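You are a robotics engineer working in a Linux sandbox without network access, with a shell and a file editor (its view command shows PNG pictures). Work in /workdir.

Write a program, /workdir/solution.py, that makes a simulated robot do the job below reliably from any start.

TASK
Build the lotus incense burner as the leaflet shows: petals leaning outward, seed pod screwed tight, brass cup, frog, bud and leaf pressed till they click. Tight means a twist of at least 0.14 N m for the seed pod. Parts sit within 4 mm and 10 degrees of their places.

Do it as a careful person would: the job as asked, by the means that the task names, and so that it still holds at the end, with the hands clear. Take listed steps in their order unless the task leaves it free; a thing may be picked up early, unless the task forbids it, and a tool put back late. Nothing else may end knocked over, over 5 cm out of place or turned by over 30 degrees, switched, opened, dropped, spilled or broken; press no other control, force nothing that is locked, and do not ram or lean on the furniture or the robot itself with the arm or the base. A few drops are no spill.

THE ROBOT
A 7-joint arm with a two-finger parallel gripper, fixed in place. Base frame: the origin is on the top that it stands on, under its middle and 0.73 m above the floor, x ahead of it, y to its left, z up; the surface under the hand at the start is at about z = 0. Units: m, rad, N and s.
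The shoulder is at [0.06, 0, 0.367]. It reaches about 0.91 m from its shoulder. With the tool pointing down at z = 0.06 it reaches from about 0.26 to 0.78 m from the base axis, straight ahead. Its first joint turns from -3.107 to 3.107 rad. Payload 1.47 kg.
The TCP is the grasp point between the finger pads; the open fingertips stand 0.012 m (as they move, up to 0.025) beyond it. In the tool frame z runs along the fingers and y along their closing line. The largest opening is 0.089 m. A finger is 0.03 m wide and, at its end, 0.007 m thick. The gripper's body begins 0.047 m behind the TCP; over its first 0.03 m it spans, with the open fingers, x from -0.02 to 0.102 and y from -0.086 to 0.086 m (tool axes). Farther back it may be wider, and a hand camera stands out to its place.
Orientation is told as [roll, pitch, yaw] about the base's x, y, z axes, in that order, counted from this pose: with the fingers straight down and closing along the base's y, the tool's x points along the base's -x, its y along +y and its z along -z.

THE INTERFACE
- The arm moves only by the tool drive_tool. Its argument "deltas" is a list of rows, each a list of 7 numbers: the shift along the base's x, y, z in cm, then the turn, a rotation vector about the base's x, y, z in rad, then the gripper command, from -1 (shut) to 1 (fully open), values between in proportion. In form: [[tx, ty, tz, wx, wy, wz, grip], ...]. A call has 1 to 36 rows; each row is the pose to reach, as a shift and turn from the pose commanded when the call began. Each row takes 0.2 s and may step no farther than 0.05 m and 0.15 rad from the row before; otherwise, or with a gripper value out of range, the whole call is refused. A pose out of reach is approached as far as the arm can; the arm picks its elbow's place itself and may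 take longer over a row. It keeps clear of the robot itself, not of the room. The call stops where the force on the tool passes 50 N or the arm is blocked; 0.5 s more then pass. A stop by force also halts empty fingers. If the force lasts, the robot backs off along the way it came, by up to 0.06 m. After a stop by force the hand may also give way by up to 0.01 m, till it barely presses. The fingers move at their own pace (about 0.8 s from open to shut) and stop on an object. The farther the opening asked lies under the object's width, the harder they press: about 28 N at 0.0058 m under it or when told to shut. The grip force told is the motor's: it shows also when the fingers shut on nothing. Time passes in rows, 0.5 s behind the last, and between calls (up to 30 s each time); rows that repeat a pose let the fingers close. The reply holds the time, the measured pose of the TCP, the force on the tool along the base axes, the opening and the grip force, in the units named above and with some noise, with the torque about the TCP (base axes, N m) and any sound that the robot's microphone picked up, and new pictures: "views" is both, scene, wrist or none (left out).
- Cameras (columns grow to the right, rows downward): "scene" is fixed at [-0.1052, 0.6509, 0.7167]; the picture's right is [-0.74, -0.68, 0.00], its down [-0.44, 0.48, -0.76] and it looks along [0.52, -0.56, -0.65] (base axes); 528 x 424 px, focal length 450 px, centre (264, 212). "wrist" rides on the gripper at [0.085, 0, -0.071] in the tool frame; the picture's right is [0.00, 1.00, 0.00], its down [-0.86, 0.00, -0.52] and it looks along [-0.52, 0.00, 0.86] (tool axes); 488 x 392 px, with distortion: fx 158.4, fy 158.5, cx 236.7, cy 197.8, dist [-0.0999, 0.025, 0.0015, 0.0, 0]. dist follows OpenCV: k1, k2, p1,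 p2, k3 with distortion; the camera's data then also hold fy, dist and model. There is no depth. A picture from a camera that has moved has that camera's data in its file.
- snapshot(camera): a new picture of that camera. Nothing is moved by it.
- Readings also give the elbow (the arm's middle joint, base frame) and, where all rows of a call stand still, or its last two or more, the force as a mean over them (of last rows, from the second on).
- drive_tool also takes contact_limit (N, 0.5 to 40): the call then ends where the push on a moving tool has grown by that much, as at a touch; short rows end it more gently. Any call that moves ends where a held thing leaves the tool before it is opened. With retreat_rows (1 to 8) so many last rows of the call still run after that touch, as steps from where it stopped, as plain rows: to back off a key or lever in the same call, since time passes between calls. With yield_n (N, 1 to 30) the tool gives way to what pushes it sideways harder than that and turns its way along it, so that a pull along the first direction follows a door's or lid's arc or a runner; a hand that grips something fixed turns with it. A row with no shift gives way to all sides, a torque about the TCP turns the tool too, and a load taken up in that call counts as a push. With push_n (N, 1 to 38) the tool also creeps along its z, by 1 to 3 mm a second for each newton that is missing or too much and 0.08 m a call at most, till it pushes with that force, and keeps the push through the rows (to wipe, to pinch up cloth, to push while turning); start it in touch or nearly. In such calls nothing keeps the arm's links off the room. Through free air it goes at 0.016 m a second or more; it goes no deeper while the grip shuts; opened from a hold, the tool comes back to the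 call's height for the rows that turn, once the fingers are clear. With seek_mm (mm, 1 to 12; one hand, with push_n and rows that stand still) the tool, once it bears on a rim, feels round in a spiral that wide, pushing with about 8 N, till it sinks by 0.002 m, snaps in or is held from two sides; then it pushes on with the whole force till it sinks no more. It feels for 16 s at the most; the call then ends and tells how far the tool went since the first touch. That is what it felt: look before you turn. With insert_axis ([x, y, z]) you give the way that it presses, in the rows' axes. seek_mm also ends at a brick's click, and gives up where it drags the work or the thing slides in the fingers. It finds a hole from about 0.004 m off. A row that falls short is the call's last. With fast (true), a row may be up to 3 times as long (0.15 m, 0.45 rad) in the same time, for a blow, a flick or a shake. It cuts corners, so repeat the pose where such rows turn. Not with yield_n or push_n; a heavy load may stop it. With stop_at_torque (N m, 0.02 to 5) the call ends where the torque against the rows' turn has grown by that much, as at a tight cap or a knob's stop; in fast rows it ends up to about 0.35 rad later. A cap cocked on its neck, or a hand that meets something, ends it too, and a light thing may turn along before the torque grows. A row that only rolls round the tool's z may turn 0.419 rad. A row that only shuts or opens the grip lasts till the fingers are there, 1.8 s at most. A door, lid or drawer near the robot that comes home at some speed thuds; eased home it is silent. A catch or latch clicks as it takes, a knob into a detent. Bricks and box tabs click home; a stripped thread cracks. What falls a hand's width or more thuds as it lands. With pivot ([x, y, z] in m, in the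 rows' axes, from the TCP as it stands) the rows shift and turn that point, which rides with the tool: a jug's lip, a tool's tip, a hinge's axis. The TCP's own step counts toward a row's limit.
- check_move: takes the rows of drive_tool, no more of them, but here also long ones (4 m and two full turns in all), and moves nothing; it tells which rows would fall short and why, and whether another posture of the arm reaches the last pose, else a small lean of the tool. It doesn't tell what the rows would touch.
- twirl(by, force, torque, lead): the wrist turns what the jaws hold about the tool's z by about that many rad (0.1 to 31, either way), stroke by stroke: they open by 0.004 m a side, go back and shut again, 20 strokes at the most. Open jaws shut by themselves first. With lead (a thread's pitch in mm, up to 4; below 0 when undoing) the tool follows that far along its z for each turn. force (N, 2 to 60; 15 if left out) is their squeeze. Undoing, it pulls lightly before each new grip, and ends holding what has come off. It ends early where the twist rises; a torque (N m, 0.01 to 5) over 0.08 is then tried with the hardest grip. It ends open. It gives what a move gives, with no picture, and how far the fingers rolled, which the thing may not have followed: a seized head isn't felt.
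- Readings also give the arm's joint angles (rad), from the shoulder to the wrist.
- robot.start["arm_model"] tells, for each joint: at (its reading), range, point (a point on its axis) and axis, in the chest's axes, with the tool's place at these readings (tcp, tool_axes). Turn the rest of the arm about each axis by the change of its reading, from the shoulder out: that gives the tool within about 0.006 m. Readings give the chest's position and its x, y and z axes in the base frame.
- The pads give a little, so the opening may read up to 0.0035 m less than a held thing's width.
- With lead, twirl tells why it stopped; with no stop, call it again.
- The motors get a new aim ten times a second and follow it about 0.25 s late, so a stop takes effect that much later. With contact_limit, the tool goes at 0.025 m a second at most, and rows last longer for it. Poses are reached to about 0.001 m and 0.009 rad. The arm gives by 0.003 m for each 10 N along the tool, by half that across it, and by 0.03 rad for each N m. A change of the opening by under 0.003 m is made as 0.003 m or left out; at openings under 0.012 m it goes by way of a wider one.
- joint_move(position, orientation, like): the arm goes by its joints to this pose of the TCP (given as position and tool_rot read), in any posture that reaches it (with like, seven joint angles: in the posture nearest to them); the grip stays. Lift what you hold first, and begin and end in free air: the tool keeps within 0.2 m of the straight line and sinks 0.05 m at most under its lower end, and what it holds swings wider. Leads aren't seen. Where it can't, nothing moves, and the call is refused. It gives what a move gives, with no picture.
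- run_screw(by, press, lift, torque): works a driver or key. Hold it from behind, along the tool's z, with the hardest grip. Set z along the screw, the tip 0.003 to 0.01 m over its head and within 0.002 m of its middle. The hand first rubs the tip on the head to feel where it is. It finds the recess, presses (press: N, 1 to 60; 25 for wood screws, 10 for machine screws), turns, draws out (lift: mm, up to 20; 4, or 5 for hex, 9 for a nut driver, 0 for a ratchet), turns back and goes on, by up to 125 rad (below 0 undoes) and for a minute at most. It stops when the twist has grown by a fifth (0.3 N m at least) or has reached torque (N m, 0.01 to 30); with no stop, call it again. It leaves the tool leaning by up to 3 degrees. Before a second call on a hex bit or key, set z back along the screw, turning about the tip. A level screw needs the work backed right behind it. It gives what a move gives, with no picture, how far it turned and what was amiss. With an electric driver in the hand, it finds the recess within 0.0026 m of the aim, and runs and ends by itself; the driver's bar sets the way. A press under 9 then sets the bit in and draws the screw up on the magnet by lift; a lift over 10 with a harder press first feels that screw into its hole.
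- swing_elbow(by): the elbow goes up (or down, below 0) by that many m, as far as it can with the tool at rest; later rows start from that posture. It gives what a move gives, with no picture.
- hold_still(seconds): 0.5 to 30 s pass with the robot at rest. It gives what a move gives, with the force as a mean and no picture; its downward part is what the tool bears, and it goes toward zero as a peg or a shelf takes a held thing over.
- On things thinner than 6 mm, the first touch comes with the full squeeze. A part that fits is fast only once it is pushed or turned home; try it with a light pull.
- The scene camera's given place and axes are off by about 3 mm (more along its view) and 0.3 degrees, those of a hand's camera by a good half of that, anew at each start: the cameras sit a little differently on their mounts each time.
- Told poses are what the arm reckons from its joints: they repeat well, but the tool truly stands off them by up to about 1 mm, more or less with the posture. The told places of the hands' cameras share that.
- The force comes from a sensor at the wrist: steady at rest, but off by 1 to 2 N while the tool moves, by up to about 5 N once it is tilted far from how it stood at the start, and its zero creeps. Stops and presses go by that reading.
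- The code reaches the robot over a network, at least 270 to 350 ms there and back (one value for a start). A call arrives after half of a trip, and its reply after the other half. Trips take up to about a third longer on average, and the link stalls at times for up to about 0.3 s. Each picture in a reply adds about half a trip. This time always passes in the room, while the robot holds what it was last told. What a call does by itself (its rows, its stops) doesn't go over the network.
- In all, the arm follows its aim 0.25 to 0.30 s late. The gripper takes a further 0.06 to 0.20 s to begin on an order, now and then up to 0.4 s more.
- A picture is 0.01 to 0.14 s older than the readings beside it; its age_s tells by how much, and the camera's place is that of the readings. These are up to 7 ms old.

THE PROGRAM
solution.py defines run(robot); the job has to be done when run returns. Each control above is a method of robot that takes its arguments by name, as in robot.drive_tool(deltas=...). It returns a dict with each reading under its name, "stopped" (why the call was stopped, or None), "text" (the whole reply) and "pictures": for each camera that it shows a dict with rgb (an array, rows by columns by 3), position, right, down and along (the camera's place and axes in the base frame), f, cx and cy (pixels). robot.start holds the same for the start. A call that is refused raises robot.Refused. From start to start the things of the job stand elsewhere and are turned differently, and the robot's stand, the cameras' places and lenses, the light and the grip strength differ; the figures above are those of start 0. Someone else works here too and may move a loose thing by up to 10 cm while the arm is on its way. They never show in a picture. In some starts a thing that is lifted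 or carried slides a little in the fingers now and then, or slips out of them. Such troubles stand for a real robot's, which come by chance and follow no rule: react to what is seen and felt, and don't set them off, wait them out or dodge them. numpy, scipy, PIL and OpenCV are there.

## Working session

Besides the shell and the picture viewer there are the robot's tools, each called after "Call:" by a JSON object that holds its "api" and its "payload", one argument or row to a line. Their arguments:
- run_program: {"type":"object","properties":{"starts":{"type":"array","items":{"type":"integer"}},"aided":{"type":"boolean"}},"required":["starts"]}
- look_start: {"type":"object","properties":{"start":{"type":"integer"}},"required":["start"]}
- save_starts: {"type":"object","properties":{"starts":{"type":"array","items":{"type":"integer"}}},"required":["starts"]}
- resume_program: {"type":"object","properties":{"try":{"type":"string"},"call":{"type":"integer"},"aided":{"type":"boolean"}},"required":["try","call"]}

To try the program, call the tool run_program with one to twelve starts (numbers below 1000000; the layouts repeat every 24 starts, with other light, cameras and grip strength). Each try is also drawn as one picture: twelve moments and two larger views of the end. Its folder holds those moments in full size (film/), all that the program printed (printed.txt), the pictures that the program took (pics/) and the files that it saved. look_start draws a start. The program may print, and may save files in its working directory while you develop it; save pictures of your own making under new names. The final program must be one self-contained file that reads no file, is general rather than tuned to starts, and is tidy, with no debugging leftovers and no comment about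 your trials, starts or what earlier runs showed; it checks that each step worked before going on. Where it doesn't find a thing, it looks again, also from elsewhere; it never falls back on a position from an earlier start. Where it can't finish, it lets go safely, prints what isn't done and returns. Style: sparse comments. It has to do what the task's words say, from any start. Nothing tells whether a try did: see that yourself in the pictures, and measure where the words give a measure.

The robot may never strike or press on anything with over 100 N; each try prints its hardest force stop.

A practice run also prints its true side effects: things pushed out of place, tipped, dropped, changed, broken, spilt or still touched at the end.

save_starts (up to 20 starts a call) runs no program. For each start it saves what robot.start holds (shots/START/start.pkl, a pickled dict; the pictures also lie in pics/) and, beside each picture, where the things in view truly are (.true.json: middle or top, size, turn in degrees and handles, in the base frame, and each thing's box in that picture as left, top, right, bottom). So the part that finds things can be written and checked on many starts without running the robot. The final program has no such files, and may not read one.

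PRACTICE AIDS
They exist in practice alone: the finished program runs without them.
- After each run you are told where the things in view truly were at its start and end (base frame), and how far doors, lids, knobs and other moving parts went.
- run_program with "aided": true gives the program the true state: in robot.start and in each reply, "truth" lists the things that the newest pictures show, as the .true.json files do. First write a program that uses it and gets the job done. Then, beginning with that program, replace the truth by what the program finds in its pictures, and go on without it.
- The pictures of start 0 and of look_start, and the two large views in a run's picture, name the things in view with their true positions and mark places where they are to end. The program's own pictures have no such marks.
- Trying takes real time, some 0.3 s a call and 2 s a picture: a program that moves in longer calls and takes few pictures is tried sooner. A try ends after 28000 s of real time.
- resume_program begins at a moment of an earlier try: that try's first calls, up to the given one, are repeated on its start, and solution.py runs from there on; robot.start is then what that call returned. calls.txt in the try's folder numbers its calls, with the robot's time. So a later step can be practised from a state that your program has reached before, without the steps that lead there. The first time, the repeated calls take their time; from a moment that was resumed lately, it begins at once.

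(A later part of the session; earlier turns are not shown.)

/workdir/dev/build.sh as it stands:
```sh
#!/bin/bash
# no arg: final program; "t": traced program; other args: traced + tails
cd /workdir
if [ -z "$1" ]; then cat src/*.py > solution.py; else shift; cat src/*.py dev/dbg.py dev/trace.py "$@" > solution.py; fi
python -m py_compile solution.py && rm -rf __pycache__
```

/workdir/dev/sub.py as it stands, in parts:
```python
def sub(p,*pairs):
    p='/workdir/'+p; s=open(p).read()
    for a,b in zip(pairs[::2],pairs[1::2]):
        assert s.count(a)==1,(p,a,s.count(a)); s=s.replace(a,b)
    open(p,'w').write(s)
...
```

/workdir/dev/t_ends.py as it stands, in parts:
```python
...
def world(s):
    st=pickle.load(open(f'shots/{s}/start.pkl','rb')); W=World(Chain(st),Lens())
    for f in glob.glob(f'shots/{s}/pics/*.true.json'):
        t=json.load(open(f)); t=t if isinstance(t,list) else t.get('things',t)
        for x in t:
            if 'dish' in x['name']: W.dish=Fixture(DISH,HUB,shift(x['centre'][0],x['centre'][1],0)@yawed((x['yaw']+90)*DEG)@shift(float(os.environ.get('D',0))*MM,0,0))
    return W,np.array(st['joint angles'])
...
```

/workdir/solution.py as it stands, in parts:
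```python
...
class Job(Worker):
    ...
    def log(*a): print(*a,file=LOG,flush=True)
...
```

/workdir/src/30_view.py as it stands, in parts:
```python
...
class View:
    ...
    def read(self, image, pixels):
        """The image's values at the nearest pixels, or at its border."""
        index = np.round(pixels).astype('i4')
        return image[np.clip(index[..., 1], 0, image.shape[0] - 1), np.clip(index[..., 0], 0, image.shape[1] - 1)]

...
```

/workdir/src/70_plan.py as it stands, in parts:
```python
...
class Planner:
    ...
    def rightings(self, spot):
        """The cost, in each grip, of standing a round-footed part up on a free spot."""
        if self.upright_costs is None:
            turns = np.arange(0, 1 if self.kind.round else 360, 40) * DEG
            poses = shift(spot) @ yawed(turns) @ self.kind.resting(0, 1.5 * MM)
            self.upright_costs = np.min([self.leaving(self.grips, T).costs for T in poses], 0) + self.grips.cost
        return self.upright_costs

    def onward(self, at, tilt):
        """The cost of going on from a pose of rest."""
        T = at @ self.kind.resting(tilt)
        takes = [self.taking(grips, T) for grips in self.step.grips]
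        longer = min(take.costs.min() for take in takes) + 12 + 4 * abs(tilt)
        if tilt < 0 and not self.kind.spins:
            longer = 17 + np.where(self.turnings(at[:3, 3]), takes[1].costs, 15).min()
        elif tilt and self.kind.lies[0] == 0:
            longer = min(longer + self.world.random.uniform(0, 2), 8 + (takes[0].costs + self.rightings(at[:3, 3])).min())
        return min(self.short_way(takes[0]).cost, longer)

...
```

```bash
cd /workdir && python - <<'E'
exec(open('dev/sub.py').read())
sub('src/70_plan.py','''            longer = min(longer + self.world.random.uniform(0, 2), 8 + (takes[0].costs + self.rightings(at[:3, 3])).min())
''','''            righting = 8 + (takes[0].costs + self.rightings(at[:3, 3])).min()
            longer = min(longer + self.world.random.uniform(0, 2), righting)
''')
E
cat src/50_hand.py src/75_scout.py
```

```text
WIDEST = 0.089
CAMERA = frame(np.array([(0, 1, 0), (-0.8555, 0, -0.5178), (-0.5178, 0, 0.8555)]).T, (0.085, 0, -0.071))


def fingertip(opening):
    return np.sqrt((55 * MM) ** 2 - (opening / 2 - 9 * MM) ** 2) - 29.7 * MM


def hand_blocks(inner, outer):
    """The hand as blocks (x from, x to, |y| from, |y| to, z to) that reach back along the tool without end."""
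    a, b, tip = inner / 2 / MM, outer / 2 / MM, fingertip(inner) / MM
    return MM * np.array([(-15, 15, a, b + 7, tip), (-15, 15, a, b + 12, tip - 18), (-17, 17, a, b + 24, tip - 37),
                          (-19, 19, a, b + 40, tip - 51), (-23, 23, -1, 56, -45), (-40, 40, -1, 52, -75),
                          (20, 84, -1, 23, -66), (80, 117, -1, 23, -57), (-58, 0, -1, 25, -88)])


def block_corners(blocks):
    return np.vstack([lattice(b[:2], (-b[3], b[3]), (b[4], -0.1)) for b in blocks])


@lru_cache(4)
class HandField:
    """Distances to the hand with its fingers anywhere between two openings, on a grid of 1 mm in the tool's frame."""
    LOW, HIGH, FAR = np.array([-80, 0, -170]), np.array([145, 115, 52]), 20 * MM

    def __init__(self, inner, outer):
        blocks = hand_blocks(inner, outer)
        self.corners = np.vstack([block_corners(blocks), block_corners(blocks[:1] * (0.33, 0.33, 1, 1, 1))])
        x, y, z = (np.arange(a, b + 1, dtype='f4') * np.float32(MM) for a, b in zip(self.LOW, self.HIGH))
        best = np.full((len(x), len(y), len(z)), self.FAR ** 2, 'f4')
        for x0, x1, y0, y1, z1 in blocks.astype('f4'):
            dx, dy, dz = ((v - np.clip(v, a, b)) ** 2 for v, a, b in ((x, x0, x1), (y, y0, y1), (z, -0.15, z1)))
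            np.minimum(best, dx[:, None, None] + dy[:, None] + dz, out=best)
        self.grid = np.sqrt(best).astype('f2')

    def room(self, points, offsets):
        """The least distance of the points (tool's frame) from the hand, moved by each of the offsets."""
        points = np.round(np.c_[points[:, 0], np.abs(points[:, 1]), points[:, 2]] / MM).astype('i4') - self.LOW
        top = self.HIGH - self.LOW
        points = points[((points >= 0) & (points <= top)).all(1)]
        points = points[self.grid[tuple(points.T)] < 0.99 * self.FAR]
        moved = np.clip(points - np.round(offsets / MM).astype('i4')[:, None], 0, top)
        return self.grid[moved[..., 0], moved[..., 1], moved[..., 2]].min(1, initial=self.FAR)


def own_body(foot):
    """Points on the robot's mounting plate and column, and on the post beside them."""
    plate = lattice(np.arange(-140, 141, 10), np.arange(-135, 216, 10), (0, 35, 70, 85, 100)) * MM
    angle, height = lattice(np.arange(0, 6.28, 0.25), np.arange(0.1, 0.9, 0.015)).T
    column = polar(angle, 0.066, height)[height < 0.44] + foot
    return np.vstack([plate, column]), polar(angle, 0.04, height) + (-0.09, 0.16, 0)


class Space:
    """What stands about, as points above a flat top; snags are tool poses at which something went wrong."""

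    def __init__(self, chain, fine=(), rough=(), ground=None, snags=()):
        self.chain, self.ground, self.snags = chain, ground, snags
        body, post = own_body(chain.foot)
        self.fine, self.rough = np.vstack([np.zeros((0, 3)), *fine]), np.vstack([body, post, *rough])
        self.own, self.others = cKDTree(body), cKDTree(np.vstack([thinned(self.fine, 8 * MM), post, *rough]))

    def hand_room(self, T, offsets, field):
        """For poses close together and each offset: the hand's room to things, also when raised, and to the ground."""
        corners = put(T, (field.corners[field.corners[:, 2] > -0.09] + offsets[:, None]).reshape(-1, 3))
        floor = (corners[..., 2] - self.ground(corners)).reshape(len(T), len(offsets), -1).min(-1)
        room, centre = np.zeros(floor.shape), T[:, :3, 3].mean(0)
        far = norm(self.fine - centre, axis=1)
        fine = np.vstack([self.fine[far < 0.05], thinned(self.fine[(far >= 0.05) & (far < 0.2)], 4 * MM)])
        fine = fine[(fine[:, 2] > self.ground(fine) + 0.5 * MM) | (fine[:, 2] > self.ground(centre[None]) + 2 * MM)]
        coarse = thinned(fine, 4 * MM)
        fine = np.vstack([fine] + [(coarse - h * UP)[coarse[:, 2] > h] for h in (0.01, 0.022, 0.04)])
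        rough = self.rough[norm(self.rough - centre, axis=1) < 0.22]
        for i in np.flatnonzero(floor.max(1) > 0):
            near, clutter = (field.room(put(inv(T[i]), points), offsets) for points in (fine, rough))
            room[i] = np.minimum(near, clutter - 4 * MM)
        return room, floor

    def arm_room(self, q):
        balls = self.chain.balls(q)
        side, balls, lower = balls[:, :1], balls[:, 1:], balls[:, 5:]
        room = np.minimum(self.others.query(balls, distance_upper_bound=0.15)[0], balls[..., 2]) - BALLS[1:]
        own = np.minimum(self.own.query(lower, distance_upper_bound=0.15)[0], norm(lower - side, axis=-1) - BALLS[0])
        return np.minimum(room.min(1), (own - BALLS[5:]).min(1))

    def travel_room(self, q, opening, load):
        """Free room around arm, hand and load in postures q, roughly."""
        T = self.chain.forward(q)[0]
        tip, half = fingertip(opening), opening / 2
        points = np.vstack([block_corners(hand_blocks(opening, opening)[[0, 3, 7]]), load,
                            lattice([0], (-half, 0, half), (tip, 0, -0.03)), [(0.06, 0, -0.07)]])
        points = put(T, points)
        room = np.minimum(self.others.query(points, distance_upper_bound=0.1)[0], points[..., 2] - 0.03)
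        room = np.minimum(room, self.own.query(points, distance_upper_bound=0.1)[0])
        return np.minimum(room.min(1), self.arm_room(q) + 0.01)

    def postures(self, T, near, raised=None):
        """For each pose the best posture and its cost, which is infinite where there is none.

        With raised poses, it is the posture there from which the arm comes straight to the pose.
        """
        best, costs, chain = np.zeros((len(T), 7)), np.full(len(T), np.inf), self.chain
        swings = SWINGS + WIDE_SWINGS * bool(chain.balks)
        for seed in [np.tile(near, (len(T), 1))] + [chain.seeds(T, swing, flip) for swing, flip in swings]:
            q, done = chain.solve(T, seed)
            i = np.flatnonzero(done)
            if not len(i):
                continue
            q, room = q[i], self.arm_room(q[i])
            slack = np.minimum(q - chain.low, chain.high - q).min(1)
            cost = (0.5 * np.abs(q[:, 2]) + 0.35 * np.abs(q[:, 4]) + 0.12 * np.abs(q - near).max(1)
                    + 1.5 * (q[:, 5] < 0) + 3 * np.maximum(0.35 - np.abs(q[:, 5]), 0)
                    + 4 * np.maximum(0.35 - slack, 0) + 3 * np.maximum(1.0 - q[:, 3], 0)
                    + 40 * np.maximum(0.045 - room, 0))
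            better = (room > 0.012) & (cost < costs[i])
            i, q, cost = i[better], q[better], cost[better]
            if raised is not None and len(i):
                above, done = chain.solve(raised[i], q)
                done &= (np.abs(above - q).max(1) < 0.9) & (self.arm_room(above) > 0.012)
                i, q, cost = i[done], above[done], cost[done]
            for balk in chain.balks:
                cost += 3 * np.exp(-(norm((q - balk)[:, :6], axis=1) / 0.7) ** 2)
            better = cost < costs[i]
            best[i[better]], costs[i[better]] = q[better], cost[better]
        return best, costs

    def approaches(self, T, near):
        """For each pose the posture from which to come to it, and the cost of that."""
        q, cost = self.postures(T, near, lead_in(T)[0])
        trouble = 0.0
        for snag in self.snags:
            alike = np.exp(-(norm(rotvec(T @ inv(snag)), axis=1) / 0.35) ** 2)
            trouble += (0.3 + 2.2 * alike) * (norm(T[:, :3, 3] - snag[:3, 3], axis=1) < 0.025)
        return q, cost + 7 * np.tanh(trouble / 7) + 5 * np.maximum(q[:, 3] - 2.8, 0)

    def hides(self, point, T):
        """Whether something stands between the point and the camera at each tool pose."""
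        rays = unit(put(T, [CAMERA[:3, 3]]) - point) * np.arange(0.014, 0.11, 0.005)[:, None]
        return self.others.query(point + rays, distance_upper_bound=0.01)[0].min(1) < 5 * MM


SWINGS = [(swing, False) for swing in (0, 0.6, -0.6, 1.2, -1.2)] + [(swing, True) for swing in (0, 0.7, -0.7)]
WIDE_SWINGS = [(swing, flip) for swing in (1.5, -1.5, 1.9, -1.9) for flip in (False, True)]


class Hand:
    """The robot's calls, with the commanded pose kept track of."""

    def __init__(self, robot):
        self.robot, self.chain = robot, Chain(robot.start)
        self.opening, self.load, self.clicks = WIDEST, np.zeros((0, 3)), 0
        self.random = np.random.default_rng(0)
        self.note(robot.start)
        self.aim = self.at

    def note(self, reply):
        self.reply = reply
        self.at = frame(Rotation.from_euler('xyz', reply['tool_rot']).as_matrix() @ TOOL_DOWN, reply['position'])
        self.q, self.width = np.array(reply['joint angles']), reply['grip_width']
        self.force = np.array(reply['contact_force'])
        heard = [line for line in reply.get('text', '').split('\n') if line.startswith('heard')]
        self.clicks += any('snap' in line or 'click' in line for line in heard)
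        return reply

    def rows(self, path):
        grip = np.clip(2 * self.opening / WIDEST - 1, -1, 1)
        return [[*(100 * (T[:3, 3] - self.aim[:3, 3])).tolist(), *rotvec(T @ inv(self.aim)).tolist(), float(grip)]
                for T in path]

    def call(self, control, **arguments):
        try:
            return self.note(control(**arguments))
        except self.robot.Refused as refusal:
            raise Setback(f'the robot refuses ({refusal})')

    def drive(self, path, **options):
        reply = self.call(self.robot.drive_tool, deltas=self.rows(path), **options)
        self.aim = self.at if reply['stopped'] or 'short' in reply['text'] else path[-1]
        return reply

    def line(self, goal, speed):
        far, turn = gap(self.aim, goal)
        count = int(np.clip(np.ceil(max(far / (0.2 * speed), turn / 0.1)), 1, 34))
        return list(between(self.aim, goal, np.arange(1, count + 1) / count))

    def move(self, goal, speed=0.1, **options):
        return self.drive(self.line(goal, speed) + [goal], **options)

    def can_move(self, *goals):
        is_in_reach = 'every row is in reach' in self.robot.check_move(deltas=self.rows(goals))['text']
        if not is_in_reach:
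            self.chain.balks.append(self.q)
        return is_in_reach

    def grip(self, opening):
        self.opening = opening
        self.drive([self.aim] * 4)

    def jump(self, T, q, splits=3):
        """A joint move; one that the robot refuses is made in halves, and at last as a straight move."""
        angles = Rotation.from_matrix(T[:3, :3] @ TOOL_DOWN).as_euler('xyz')
        try:
            self.call(self.robot.joint_move, position=T[:3, 3].tolist(), orientation=angles.tolist(), like=q.tolist())
            self.aim = T
        except Setback:
            far, turn = gap(self.at, T)
            if far > 0.04 or turn > 0.4 or np.abs(q - self.q).max() > 0.5:
                if not splits:
                    raise
                middle = (self.q + q) / 2
                self.jump(self.chain.forward(middle[None])[0][0], middle, splits - 1)
                return self.jump(T, q, splits - 1)
            self.move(T, 0.05)
        if self.reply['stopped'] or gap(self.at, T)[0] > 0.025:
            self.aim = self.at
            raise Setback('the arm was stopped on its way')

    def route(self, goal, space):
        """Postures that lead to the goal through free air."""
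        start, ends = self.q, space.travel_room(np.array([self.q, goal]), self.opening, self.load)

        def is_free(route, room):
            q = np.vstack([np.linspace(a, b, int(np.abs(b - a).max() / 0.05) + 3) for a, b in zip(route, route[1:])])
            away = np.stack([np.abs(q - end).max(1) for end in (start, goal)], 1)
            needed = np.minimum((ends - 4 * MM + 1.5 * room * away).min(1), room)
            return (space.travel_room(q, self.opening, self.load) >= needed).all()

        def raised(q, by, inward=2):
            T = self.chain.forward(q[None])[0]
            out = T[0, :3, 3] * LEVEL - self.chain.foot
            return self.chain.solve(shift(by * UP + inward * by * (0.4 * unit(out) - out)) @ T, q[None])[0][0]

        ways = [[]] + [[raised((start + goal) / 2, h)] for h in (0.06, 0.15)]
        ways += [[raised(end, h, inward) for end in (start, goal)] for inward, h in lattice((0, 2), (0.08, 0.16, 0.26))]
        for room in (0.04, 0.025):
            for way in ways:
                if is_free([start, *way, goal], room):
                    return [start, *way, goal]
        for room, tries in ((0.025, 150), (0.014, 500)):
            route = self.grow_route(start, goal, partial(is_free, room=room), tries)
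            if route:
                return route
        raise Setback('no free way for the arm')

    def grow_route(self, start, goal, is_free, tries):
        """Grows random ways from both ends till two of them can be joined, and cuts the corners."""
        trees, low, high = ([[start]], [[goal]]), self.chain.low + 0.15, self.chain.high - 0.15
        for k in range(tries):
            own, other = trees[k % 2], trees[1 - k % 2]
            target = start + self.random.uniform(-0.1, 1.1) * (goal - start) + self.random.normal(0, 0.5, 7)
            way = min(own, key=lambda way: norm(way[-1] - target))
            q = np.clip(way[-1] + self.random.uniform(0.2, 0.9) * unit(target - way[-1]), low, high)
            if is_free([way[-1], q]):
                own.append(way + [q])
                rest = min(other, key=lambda way: norm(way[-1] - q))
                if is_free([q, rest[-1]]):
                    stops, route = (own[-1] + rest[::-1])[::-1 if k % 2 else 1], [start]
                    while len(stops) > 1:
                        stops = stops[max(i for i in range(1, len(stops)) if i == 1 or is_free([stops[0], stops[i]])):]
                        route.append(stops[0])
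                    return route
        return None

    def legs(self, a, b, space):
        """Splits a joint move till the tool keeps near its straight line, and the finer the less room there is."""
        q = np.linspace(a, b, 9)
        path = self.chain.forward(q)[0][:, :3, 3]
        bow = norm(path - np.linspace(path[0], path[-1], 9), axis=1).max()
        room = space.travel_room(q[2:-2], self.opening, self.load) if len(self.load) else space.arm_room(q[1:-1])
        is_short = np.abs(b - a).max() < 0.3 + 8 * max(room.min(), 0.02)
        if is_short and bow < 0.14 and path[:, 2].min() > min(path[0, 2], path[-1, 2]) - 0.03:
            return [b]
        return self.legs(a, (a + b) / 2, space) + self.legs((a + b) / 2, b, space)

    def travel(self, T, q, space):
        route = self.route(q, space)
        stops = [stop for a, b in zip(route, route[1:]) for stop in self.legs(a, b, space)]
        for stop in stops[:-1]:
            self.jump(self.chain.forward(stop[None])[0][0], stop)
        self.jump(T, q)

    def face(self, target, eyes, space, limit=0.02):
        """Takes the camera to the handiest of the given places, with the target in its free view."""
        rays = unit(np.asarray(target) - np.atleast_2d(eyes))
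        turns = unit(np.cross(UP, rays + (1e-6, 0, 0))) * np.arccos(rays[:, 2:])
        sights = pose(turns, np.atleast_2d(eyes))[:, None, None] @ yawed(np.arange(0, 360, 30) * DEG)[:, None]
        T = (sights @ pose(np.outer((-8 * DEG, -22 * DEG), (1, 0, 0))) @ inv(CAMERA)).reshape(-1, 4, 4)
        T = T[T[:, 2, 2] < -0.5]
        q, cost = space.postures(T, self.q)
        cost += 0.25 * np.abs(q - self.q).max(1) + 1.5 * (1 + T[:, 2, 2])
        cost[space.travel_room(q, self.opening, self.load) < limit] = np.inf
        for i in np.argsort(cost)[:4]:
            if np.isfinite(cost[i]):
                try:
                    self.travel(T[i], q[i], space)
                    return True
                except Setback:
                    continue
        return False


# ---------------------------------------------------------------- looking about

class Scout:
    """Takes the camera about and keeps the world up to date."""

    def __init__(self, hand):
        self.hand, self.lens = hand, Lens()
        self.world, self.clutter = World(hand.chain, self.lens), None

    def picture(self, reply=None):
        reply = reply or self.hand.drive([self.hand.aim], views='wrist')
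        return View(reply['pictures']['wrist'], self.lens, self.hand.width)

    def look(self, target, eyes, space):
        return [self.picture()] if self.hand.face(target, eyes, space) else []

    def look_down(self, spot, height, space):
        out = (spot - self.hand.chain.foot) * LEVEL
        eye = self.hand.chain.foot + unit(out) * np.clip(norm(out), 0.28, 0.6) + height * UP
        return self.look(spot, eye, space) or self.look(spot, eye - 0.08 * unit(out) + 0.04 * UP, space)

    def look_round(self, target, space, turn=0.0):
        """Two close views from opposite sides."""
        out = heading(target - self.hand.chain.foot) + turn
        views = []
        for side in (1, -1):
            for angles, radius, height in (((70, 90, 110), 0.11, 0.22), ((50, 90, 130, 155), 0.11, 0.28)):
                view = self.look(target, target + polar(out + side * np.multiply(angles, DEG), radius, height), space)
                if view:
                    views += view
                    break
        return views

    def sweep(self, spots, height, space):
        """Views down on the spots, which are given as seen from the dish toward the wall."""
        world, foot = self.world, self.hand.chain.foot
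        spots = put(shift(world.dish.T[:3, 3]) @ yawed(heading(world.wall[:3, 0])), [(*spot, 0) for spot in spots])
        spots = spots[np.argsort(heading(spots - foot))][::1 if self.hand.q[0] < 0 else -1]
        return [view for spot in spots if 0.2 < norm(spot - foot) < 0.9 for view in self.look_down(spot, height, space)]

    def balance(self, views):
        self.lens.light = table_colour(views)
        for view in views:
            view.cache.clear()

    def survey(self):
        world, foot, space = self.world, self.hand.chain.foot, Space(self.hand.chain)
        views, T = [], None
        for angle in (0, 50, -50, 100, -100, 25, -25):
            views += self.look_down(foot + polar(angle * DEG, 0.32), 0.42, space)
            if views:
                self.balance(views)
                T = world.find_dish(views, foot, 0.6)
            if T is not None:
                break
        else:
            raise Setback('the dish is nowhere to be seen')
        world.dish = Fixture(DISH, HUB, T)
        for angle, radius in ((40, 0.42), (0, 0.4), (-40, 0.42)):
            views += self.look_down(foot + polar(heading(T[:3, 3] - foot) + angle * DEG, radius), 0.41, space)
        self.balance(views)
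        world.calibrate(views)
        world.find_leaflet(views)
        self.clutter = Clutter(world)
        space = self.clutter.space()
        views += self.sweep([(-0.16, 0.24), (-0.16, -0.24), (0.14, 0.3), (0.14, -0.3), (-0.12, 0.48), (-0.12, -0.48),
                             (0.18, 0.5), (0.18, -0.5)], 0.37, space)
        views += self.look_round(T[:3, 3] + 0.04 * UP, space)
        self.balance(views)
        world.calibrate(views)
        world.find_leaflet(views)
        world.racks = world.find_racks(views)
        for kind, count in ((POD, 1), (BUD, 1), (LEAF, 1), (FROG, 1), (PINK_PETAL, 5), (WHITE_PETAL, 5), (CUP, 1),
                            (CONE, 1)):
            world.discover(kind, views, count)
            for view in views:
                view.cache.clear()
        self.clutter = Clutter(world)
        self.clutter.carve(views)
        return views

    def search_for(self, kind, near=None):
        """Looks for a missing part: about the place where it was lost, then all over, from other places each time."""
        world = self.world
        for attempt in range(-2 if near is not None else 0, 3):
            space = self.clutter.space()
            if attempt < 0:
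                views = self.look_round(near * LEVEL + 0.05 * UP, space, attempt + 2)
                views += self.look_down(near * LEVEL, 0.34, space)
                found = views and world.discover(kind, views, 1, near, 0.25)
            else:
                spots = lattice((-0.2, 0.14), (-0.5, -0.28, 0, 0.28, 0.5)) + world.random.uniform(-0.07, 0.07, (10, 2))
                views = self.sweep(spots, world.random.uniform(0.3, 0.38), space)
                found = views and world.discover(kind, views, 1)
            if found:
                self.clutter.carve(views)
                return
        raise Setback(f'the {kind.name} is nowhere to be seen')

    def find_again(self, fixture):
        world = self.world
        views = self.look_round(fixture.T[:3, 3] + 0.08 * UP, self.clutter.space(), world.random.uniform(-0.4, 0.4))
        if self.see_fixture(fixture, views, True) > 0.6:
            return
        if fixture is world.dish:
            T = world.find_dish(views, fixture.T[:3, 3], 0.2)
        else:
            T = next((rack.T for rack in world.find_racks(views) if rack.shape is fixture.shape), None)
        if T is not None:
            world.move_fixture(fixture, T)
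            self.see_fixture(fixture, views, True)

    def see_fixture(self, fixture, views, wide=False):
        """Locates the dish or a rack anew; tells how well it fits, or 0.5 where too little of it shows."""
        flat = shift(fixture.T[:3, 3] * LEVEL) @ yawed(heading(fixture.T[:3, 0]))
        for slide, spin, reaches in ((4 * MM, 0.03, (5, 3, 2, 1.5)), (1 * MM, 0.006, (2.5, 2, 1.5)))[not wide:]:
            T, visible, support = fit(fixture.edges, flat, spread(flat, slide, 0.7 * MM, 0.002, spin), views, reaches,
                                      self.world.covers(), slack=(0.02 if len(views) == 1 else 0.25) * MM)
            if visible > 25:
                break
        if support > 0.35 and visible > 4:
            self.world.move_fixture(fixture, T)
        return support if visible > 25 else 0.5

    def update(self, part, views):
        """Finds a loose part anew in the views; if it isn't about where it was, the world forgets it."""
        world = self.world
        seen = world.refine(part.kind, part.T, spread(part.T, 3 * MM, 1 * MM, 0.05, 0.15), views, (3, 3, 2, 1.5), part)
        if seen.merit < 0.8:
            seen = world.search(part.kind, part.heart, views, 3 * MM, part.T, part)
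        if seen.merit < 0.8 and norm(seen.heart - part.heart) > 5 * MM:
            seen = world.search(part.kind, seen.heart, views, 4 * MM, seen.T, part)
        site, part.is_slotted = world.slot_of(seen) or part.left_at, False
        if site:
            placed = self.measure(seen, site, views, part)
            if placed.merit > seen.merit - 0.06:
                seen, part.is_slotted = placed, not part.kind.spins
        if seen.merit < 0.5 and (seen.support < 0.62 or part.kind is PINK_PETAL):
            world.parts.remove(part)
            world.discover(part.kind, views, 1, part.heart, 0.16)
            return False
        part.T, part.merit, part.site = seen.T, seen.merit, None
        return True

    def inspect(self, part):
        """Looks closely at a part and its neighbours; returns the views."""
        world, place, bearing = self.world, part.heart, heading(part.T[:3, 0])
        views = self.look_round(place, self.clutter.space(), 0.5 * (part.troubles - 1))
        if not views:
            raise Setback(f'no view of the {part.kind.name}')
        site = world.slot_of(part) or part.left_at
        if site:
            self.see_fixture(site.fixture, views, True)
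        if not self.update(part, views):
            raise Setback(f'the {part.kind.name} is not where it was')
        if part.kind is FROG and tilt_of(part.T) < 0.35:
            self.find_bearing(part, bearing, views)
        for other in world.loose():
            if other is not part and norm(other.heart - place) < 0.1 and len(nearest_views(views, other.heart, 2)) > 1:
                self.update(other, views)
        self.clutter.carve(views)
        return views

    def find_bearing(self, part, bearing, views):
        """Finds which way the frog faces, also from behind; the bearing that the hand gave it counts as much."""
        turns, covers = np.arange(-180, 180, 3) * DEG, self.world.covers(part)
        poses = shift(part.T[:3, 3]) @ yawed(bearing + turns)
        misfit = sum(blotchiness(part.kind.shape, poses, view, covers) for view in views)
        turn = 0 if part.left_at else turns[misfit.argmin()]
        for side in (1, -1):
            eyes = part.heart + polar(bearing + turn + side * np.array([135, 150]) * DEG, 0.11, 0.2)
            for view in self.look(part.heart, eyes, self.clutter.space()):
                misfit += blotchiness(part.kind.shape, poses, view, covers)
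                views.append(view)
        turn = turns[misfit.argmin()]
        turn *= 0.5 if part.left_at and abs(turn) < 0.25 else 1
        part.T = part.T @ yawed(bearing + turn - heading(part.T[:3, 0]))

    def measure(self, seen, site, views, but):
        """The part as the views show it, if it is taken to stand at the site with its heart as seen."""
        T = site.T @ shift(0, 0, np.clip((inv(site.T) @ seen.T)[2, 3], 0, site.depth))
        if seen.kind in (BUD, LEAF):
            T = T @ pose(np.cross(UP, unit(put(inv(T), seen.heart))))
        doubt = spread(T, 0.8 * MM, 2 * MM, *((0.07, 0.1) if seen.kind.spins else (0.03, 0.012)))
        return self.world.refine(seen.kind, T, doubt, views, (4, 3, 2, 1.5), but)
```

```bash
cd /workdir && head -30 src/10_geom.py; wc -l src/*.py; grep -n "#" src/*.py | grep -v -- "-----" | head -40; grep -n "open(\|import\|print(" src/*.py
```

```text
"""Builds the lotus incense burner in the leaflet's order, guided by the wrist camera and by touch."""
from contextlib import suppress
from copy import copy
from functools import lru_cache, partial

import cv2
import numpy as np
from numpy.linalg import inv, norm
from scipy import ndimage
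from scipy.interpolate import CubicSpline
from scipy.spatial import ConvexHull, cKDTree
from scipy.spatial.transform import Rotation

MM = 0.001
DEG = np.pi / 180
UP = np.array([0.0, 0.0, 1.0])
LEVEL = 1 - UP
TOOL_DOWN = np.diag([-1.0, 1.0, -1.0])


class Setback(Exception):
    """A step did not work out and has to be looked at anew."""


# ---------------------------------------------------------------- geometry

def unit(v):
    return v / (norm(v, axis=-1, keepdims=True) + 1e-12)


   101 src/10_geom.py
   116 src/20_shapes.py
   110 src/25_parts.py
   338 src/30_view.py
    84 src/40_chain.py
   301 src/50_hand.py
   302 src/60_world.py
    63 src/65_clutter.py
   364 src/70_plan.py
   185 src/75_scout.py
   376 src/80_skills.py
   210 src/90_run.py
  2550 total
src/25_parts.py:4:# Hue and its tolerance in degrees, range of saturation, range of brightness; all against the table top.
src/60_world.py:224:        # The cup looks much the same either way up; whether it clicks tells the two apart.
src/60_world.py:240:            # The outline tells little of which way it faces.
src/65_clutter.py:27:        # Slim grey things differ from the top only by being bluer than what is beside them.
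src/80_skills.py:232:            # A cone that missed the cup would be lost among the petals, so it is gripped anew.
src/90_run.py:4:# Kind, seats in the dish, depth of the fit, greatest lean of the hand, what makes it fast.
src/10_geom.py:2:from contextlib import suppress
src/10_geom.py:3:from copy import copy
src/10_geom.py:4:from functools import lru_cache, partial
src/10_geom.py:6:import cv2
src/10_geom.py:7:import numpy as np
src/10_geom.py:8:from numpy.linalg import inv, norm
src/10_geom.py:9:from scipy import ndimage
src/10_geom.py:10:from scipy.interpolate import CubicSpline
src/10_geom.py:11:from scipy.spatial import ConvexHull, cKDTree
src/10_geom.py:12:from scipy.spatial.transform import Rotation
src/90_run.py:174:                print(f'{step.kind.name}: {setback}')
src/90_run.py:210:        print(f'Not done: {setback}.')
```

```bash
cd /workdir && grep -l "Error" runs/03[6-9]*/log.txt runs/04*/log.txt 2>/dev/null; grep -h "^end.*mem" runs/042*/log.txt; rm -rf dev/src_v13; cp -r src dev/src_v13; dev/build.sh && python dev/lint.py | grep -v "unused local"; tail -8 solution.py; grep -c "log(" solution.py; free -m
```

```text
end 3062.0 cpu 495 mem 565
end 2414.0 cpu 350 mem 558
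end 3201.2 cpu 376 mem 560
end 2879.1 cpu 362 mem 556
end 3521.0 cpu 403 mem 548
end 2654.9 cpu 346 mem 531
end 2581.2 cpu 303 mem 566
end 2784.6 cpu 303 mem 537
used once []
stored only set()
self-attrs never stored {'STEP', 'HIGH', 'FAR', 'LOW'}
long lines 0
        self.hand.move(shift(0.06 * UP) @ self.hand.aim)


def run(robot):
    try:
        Job(robot).build()
    except Setback as setback:
        print(f'Not done: {setback}.')
4
               total        used        free      shared  buff/cache   available
Mem:            3984         417        3552          13         277        3567
Swap:              0           0           0
```

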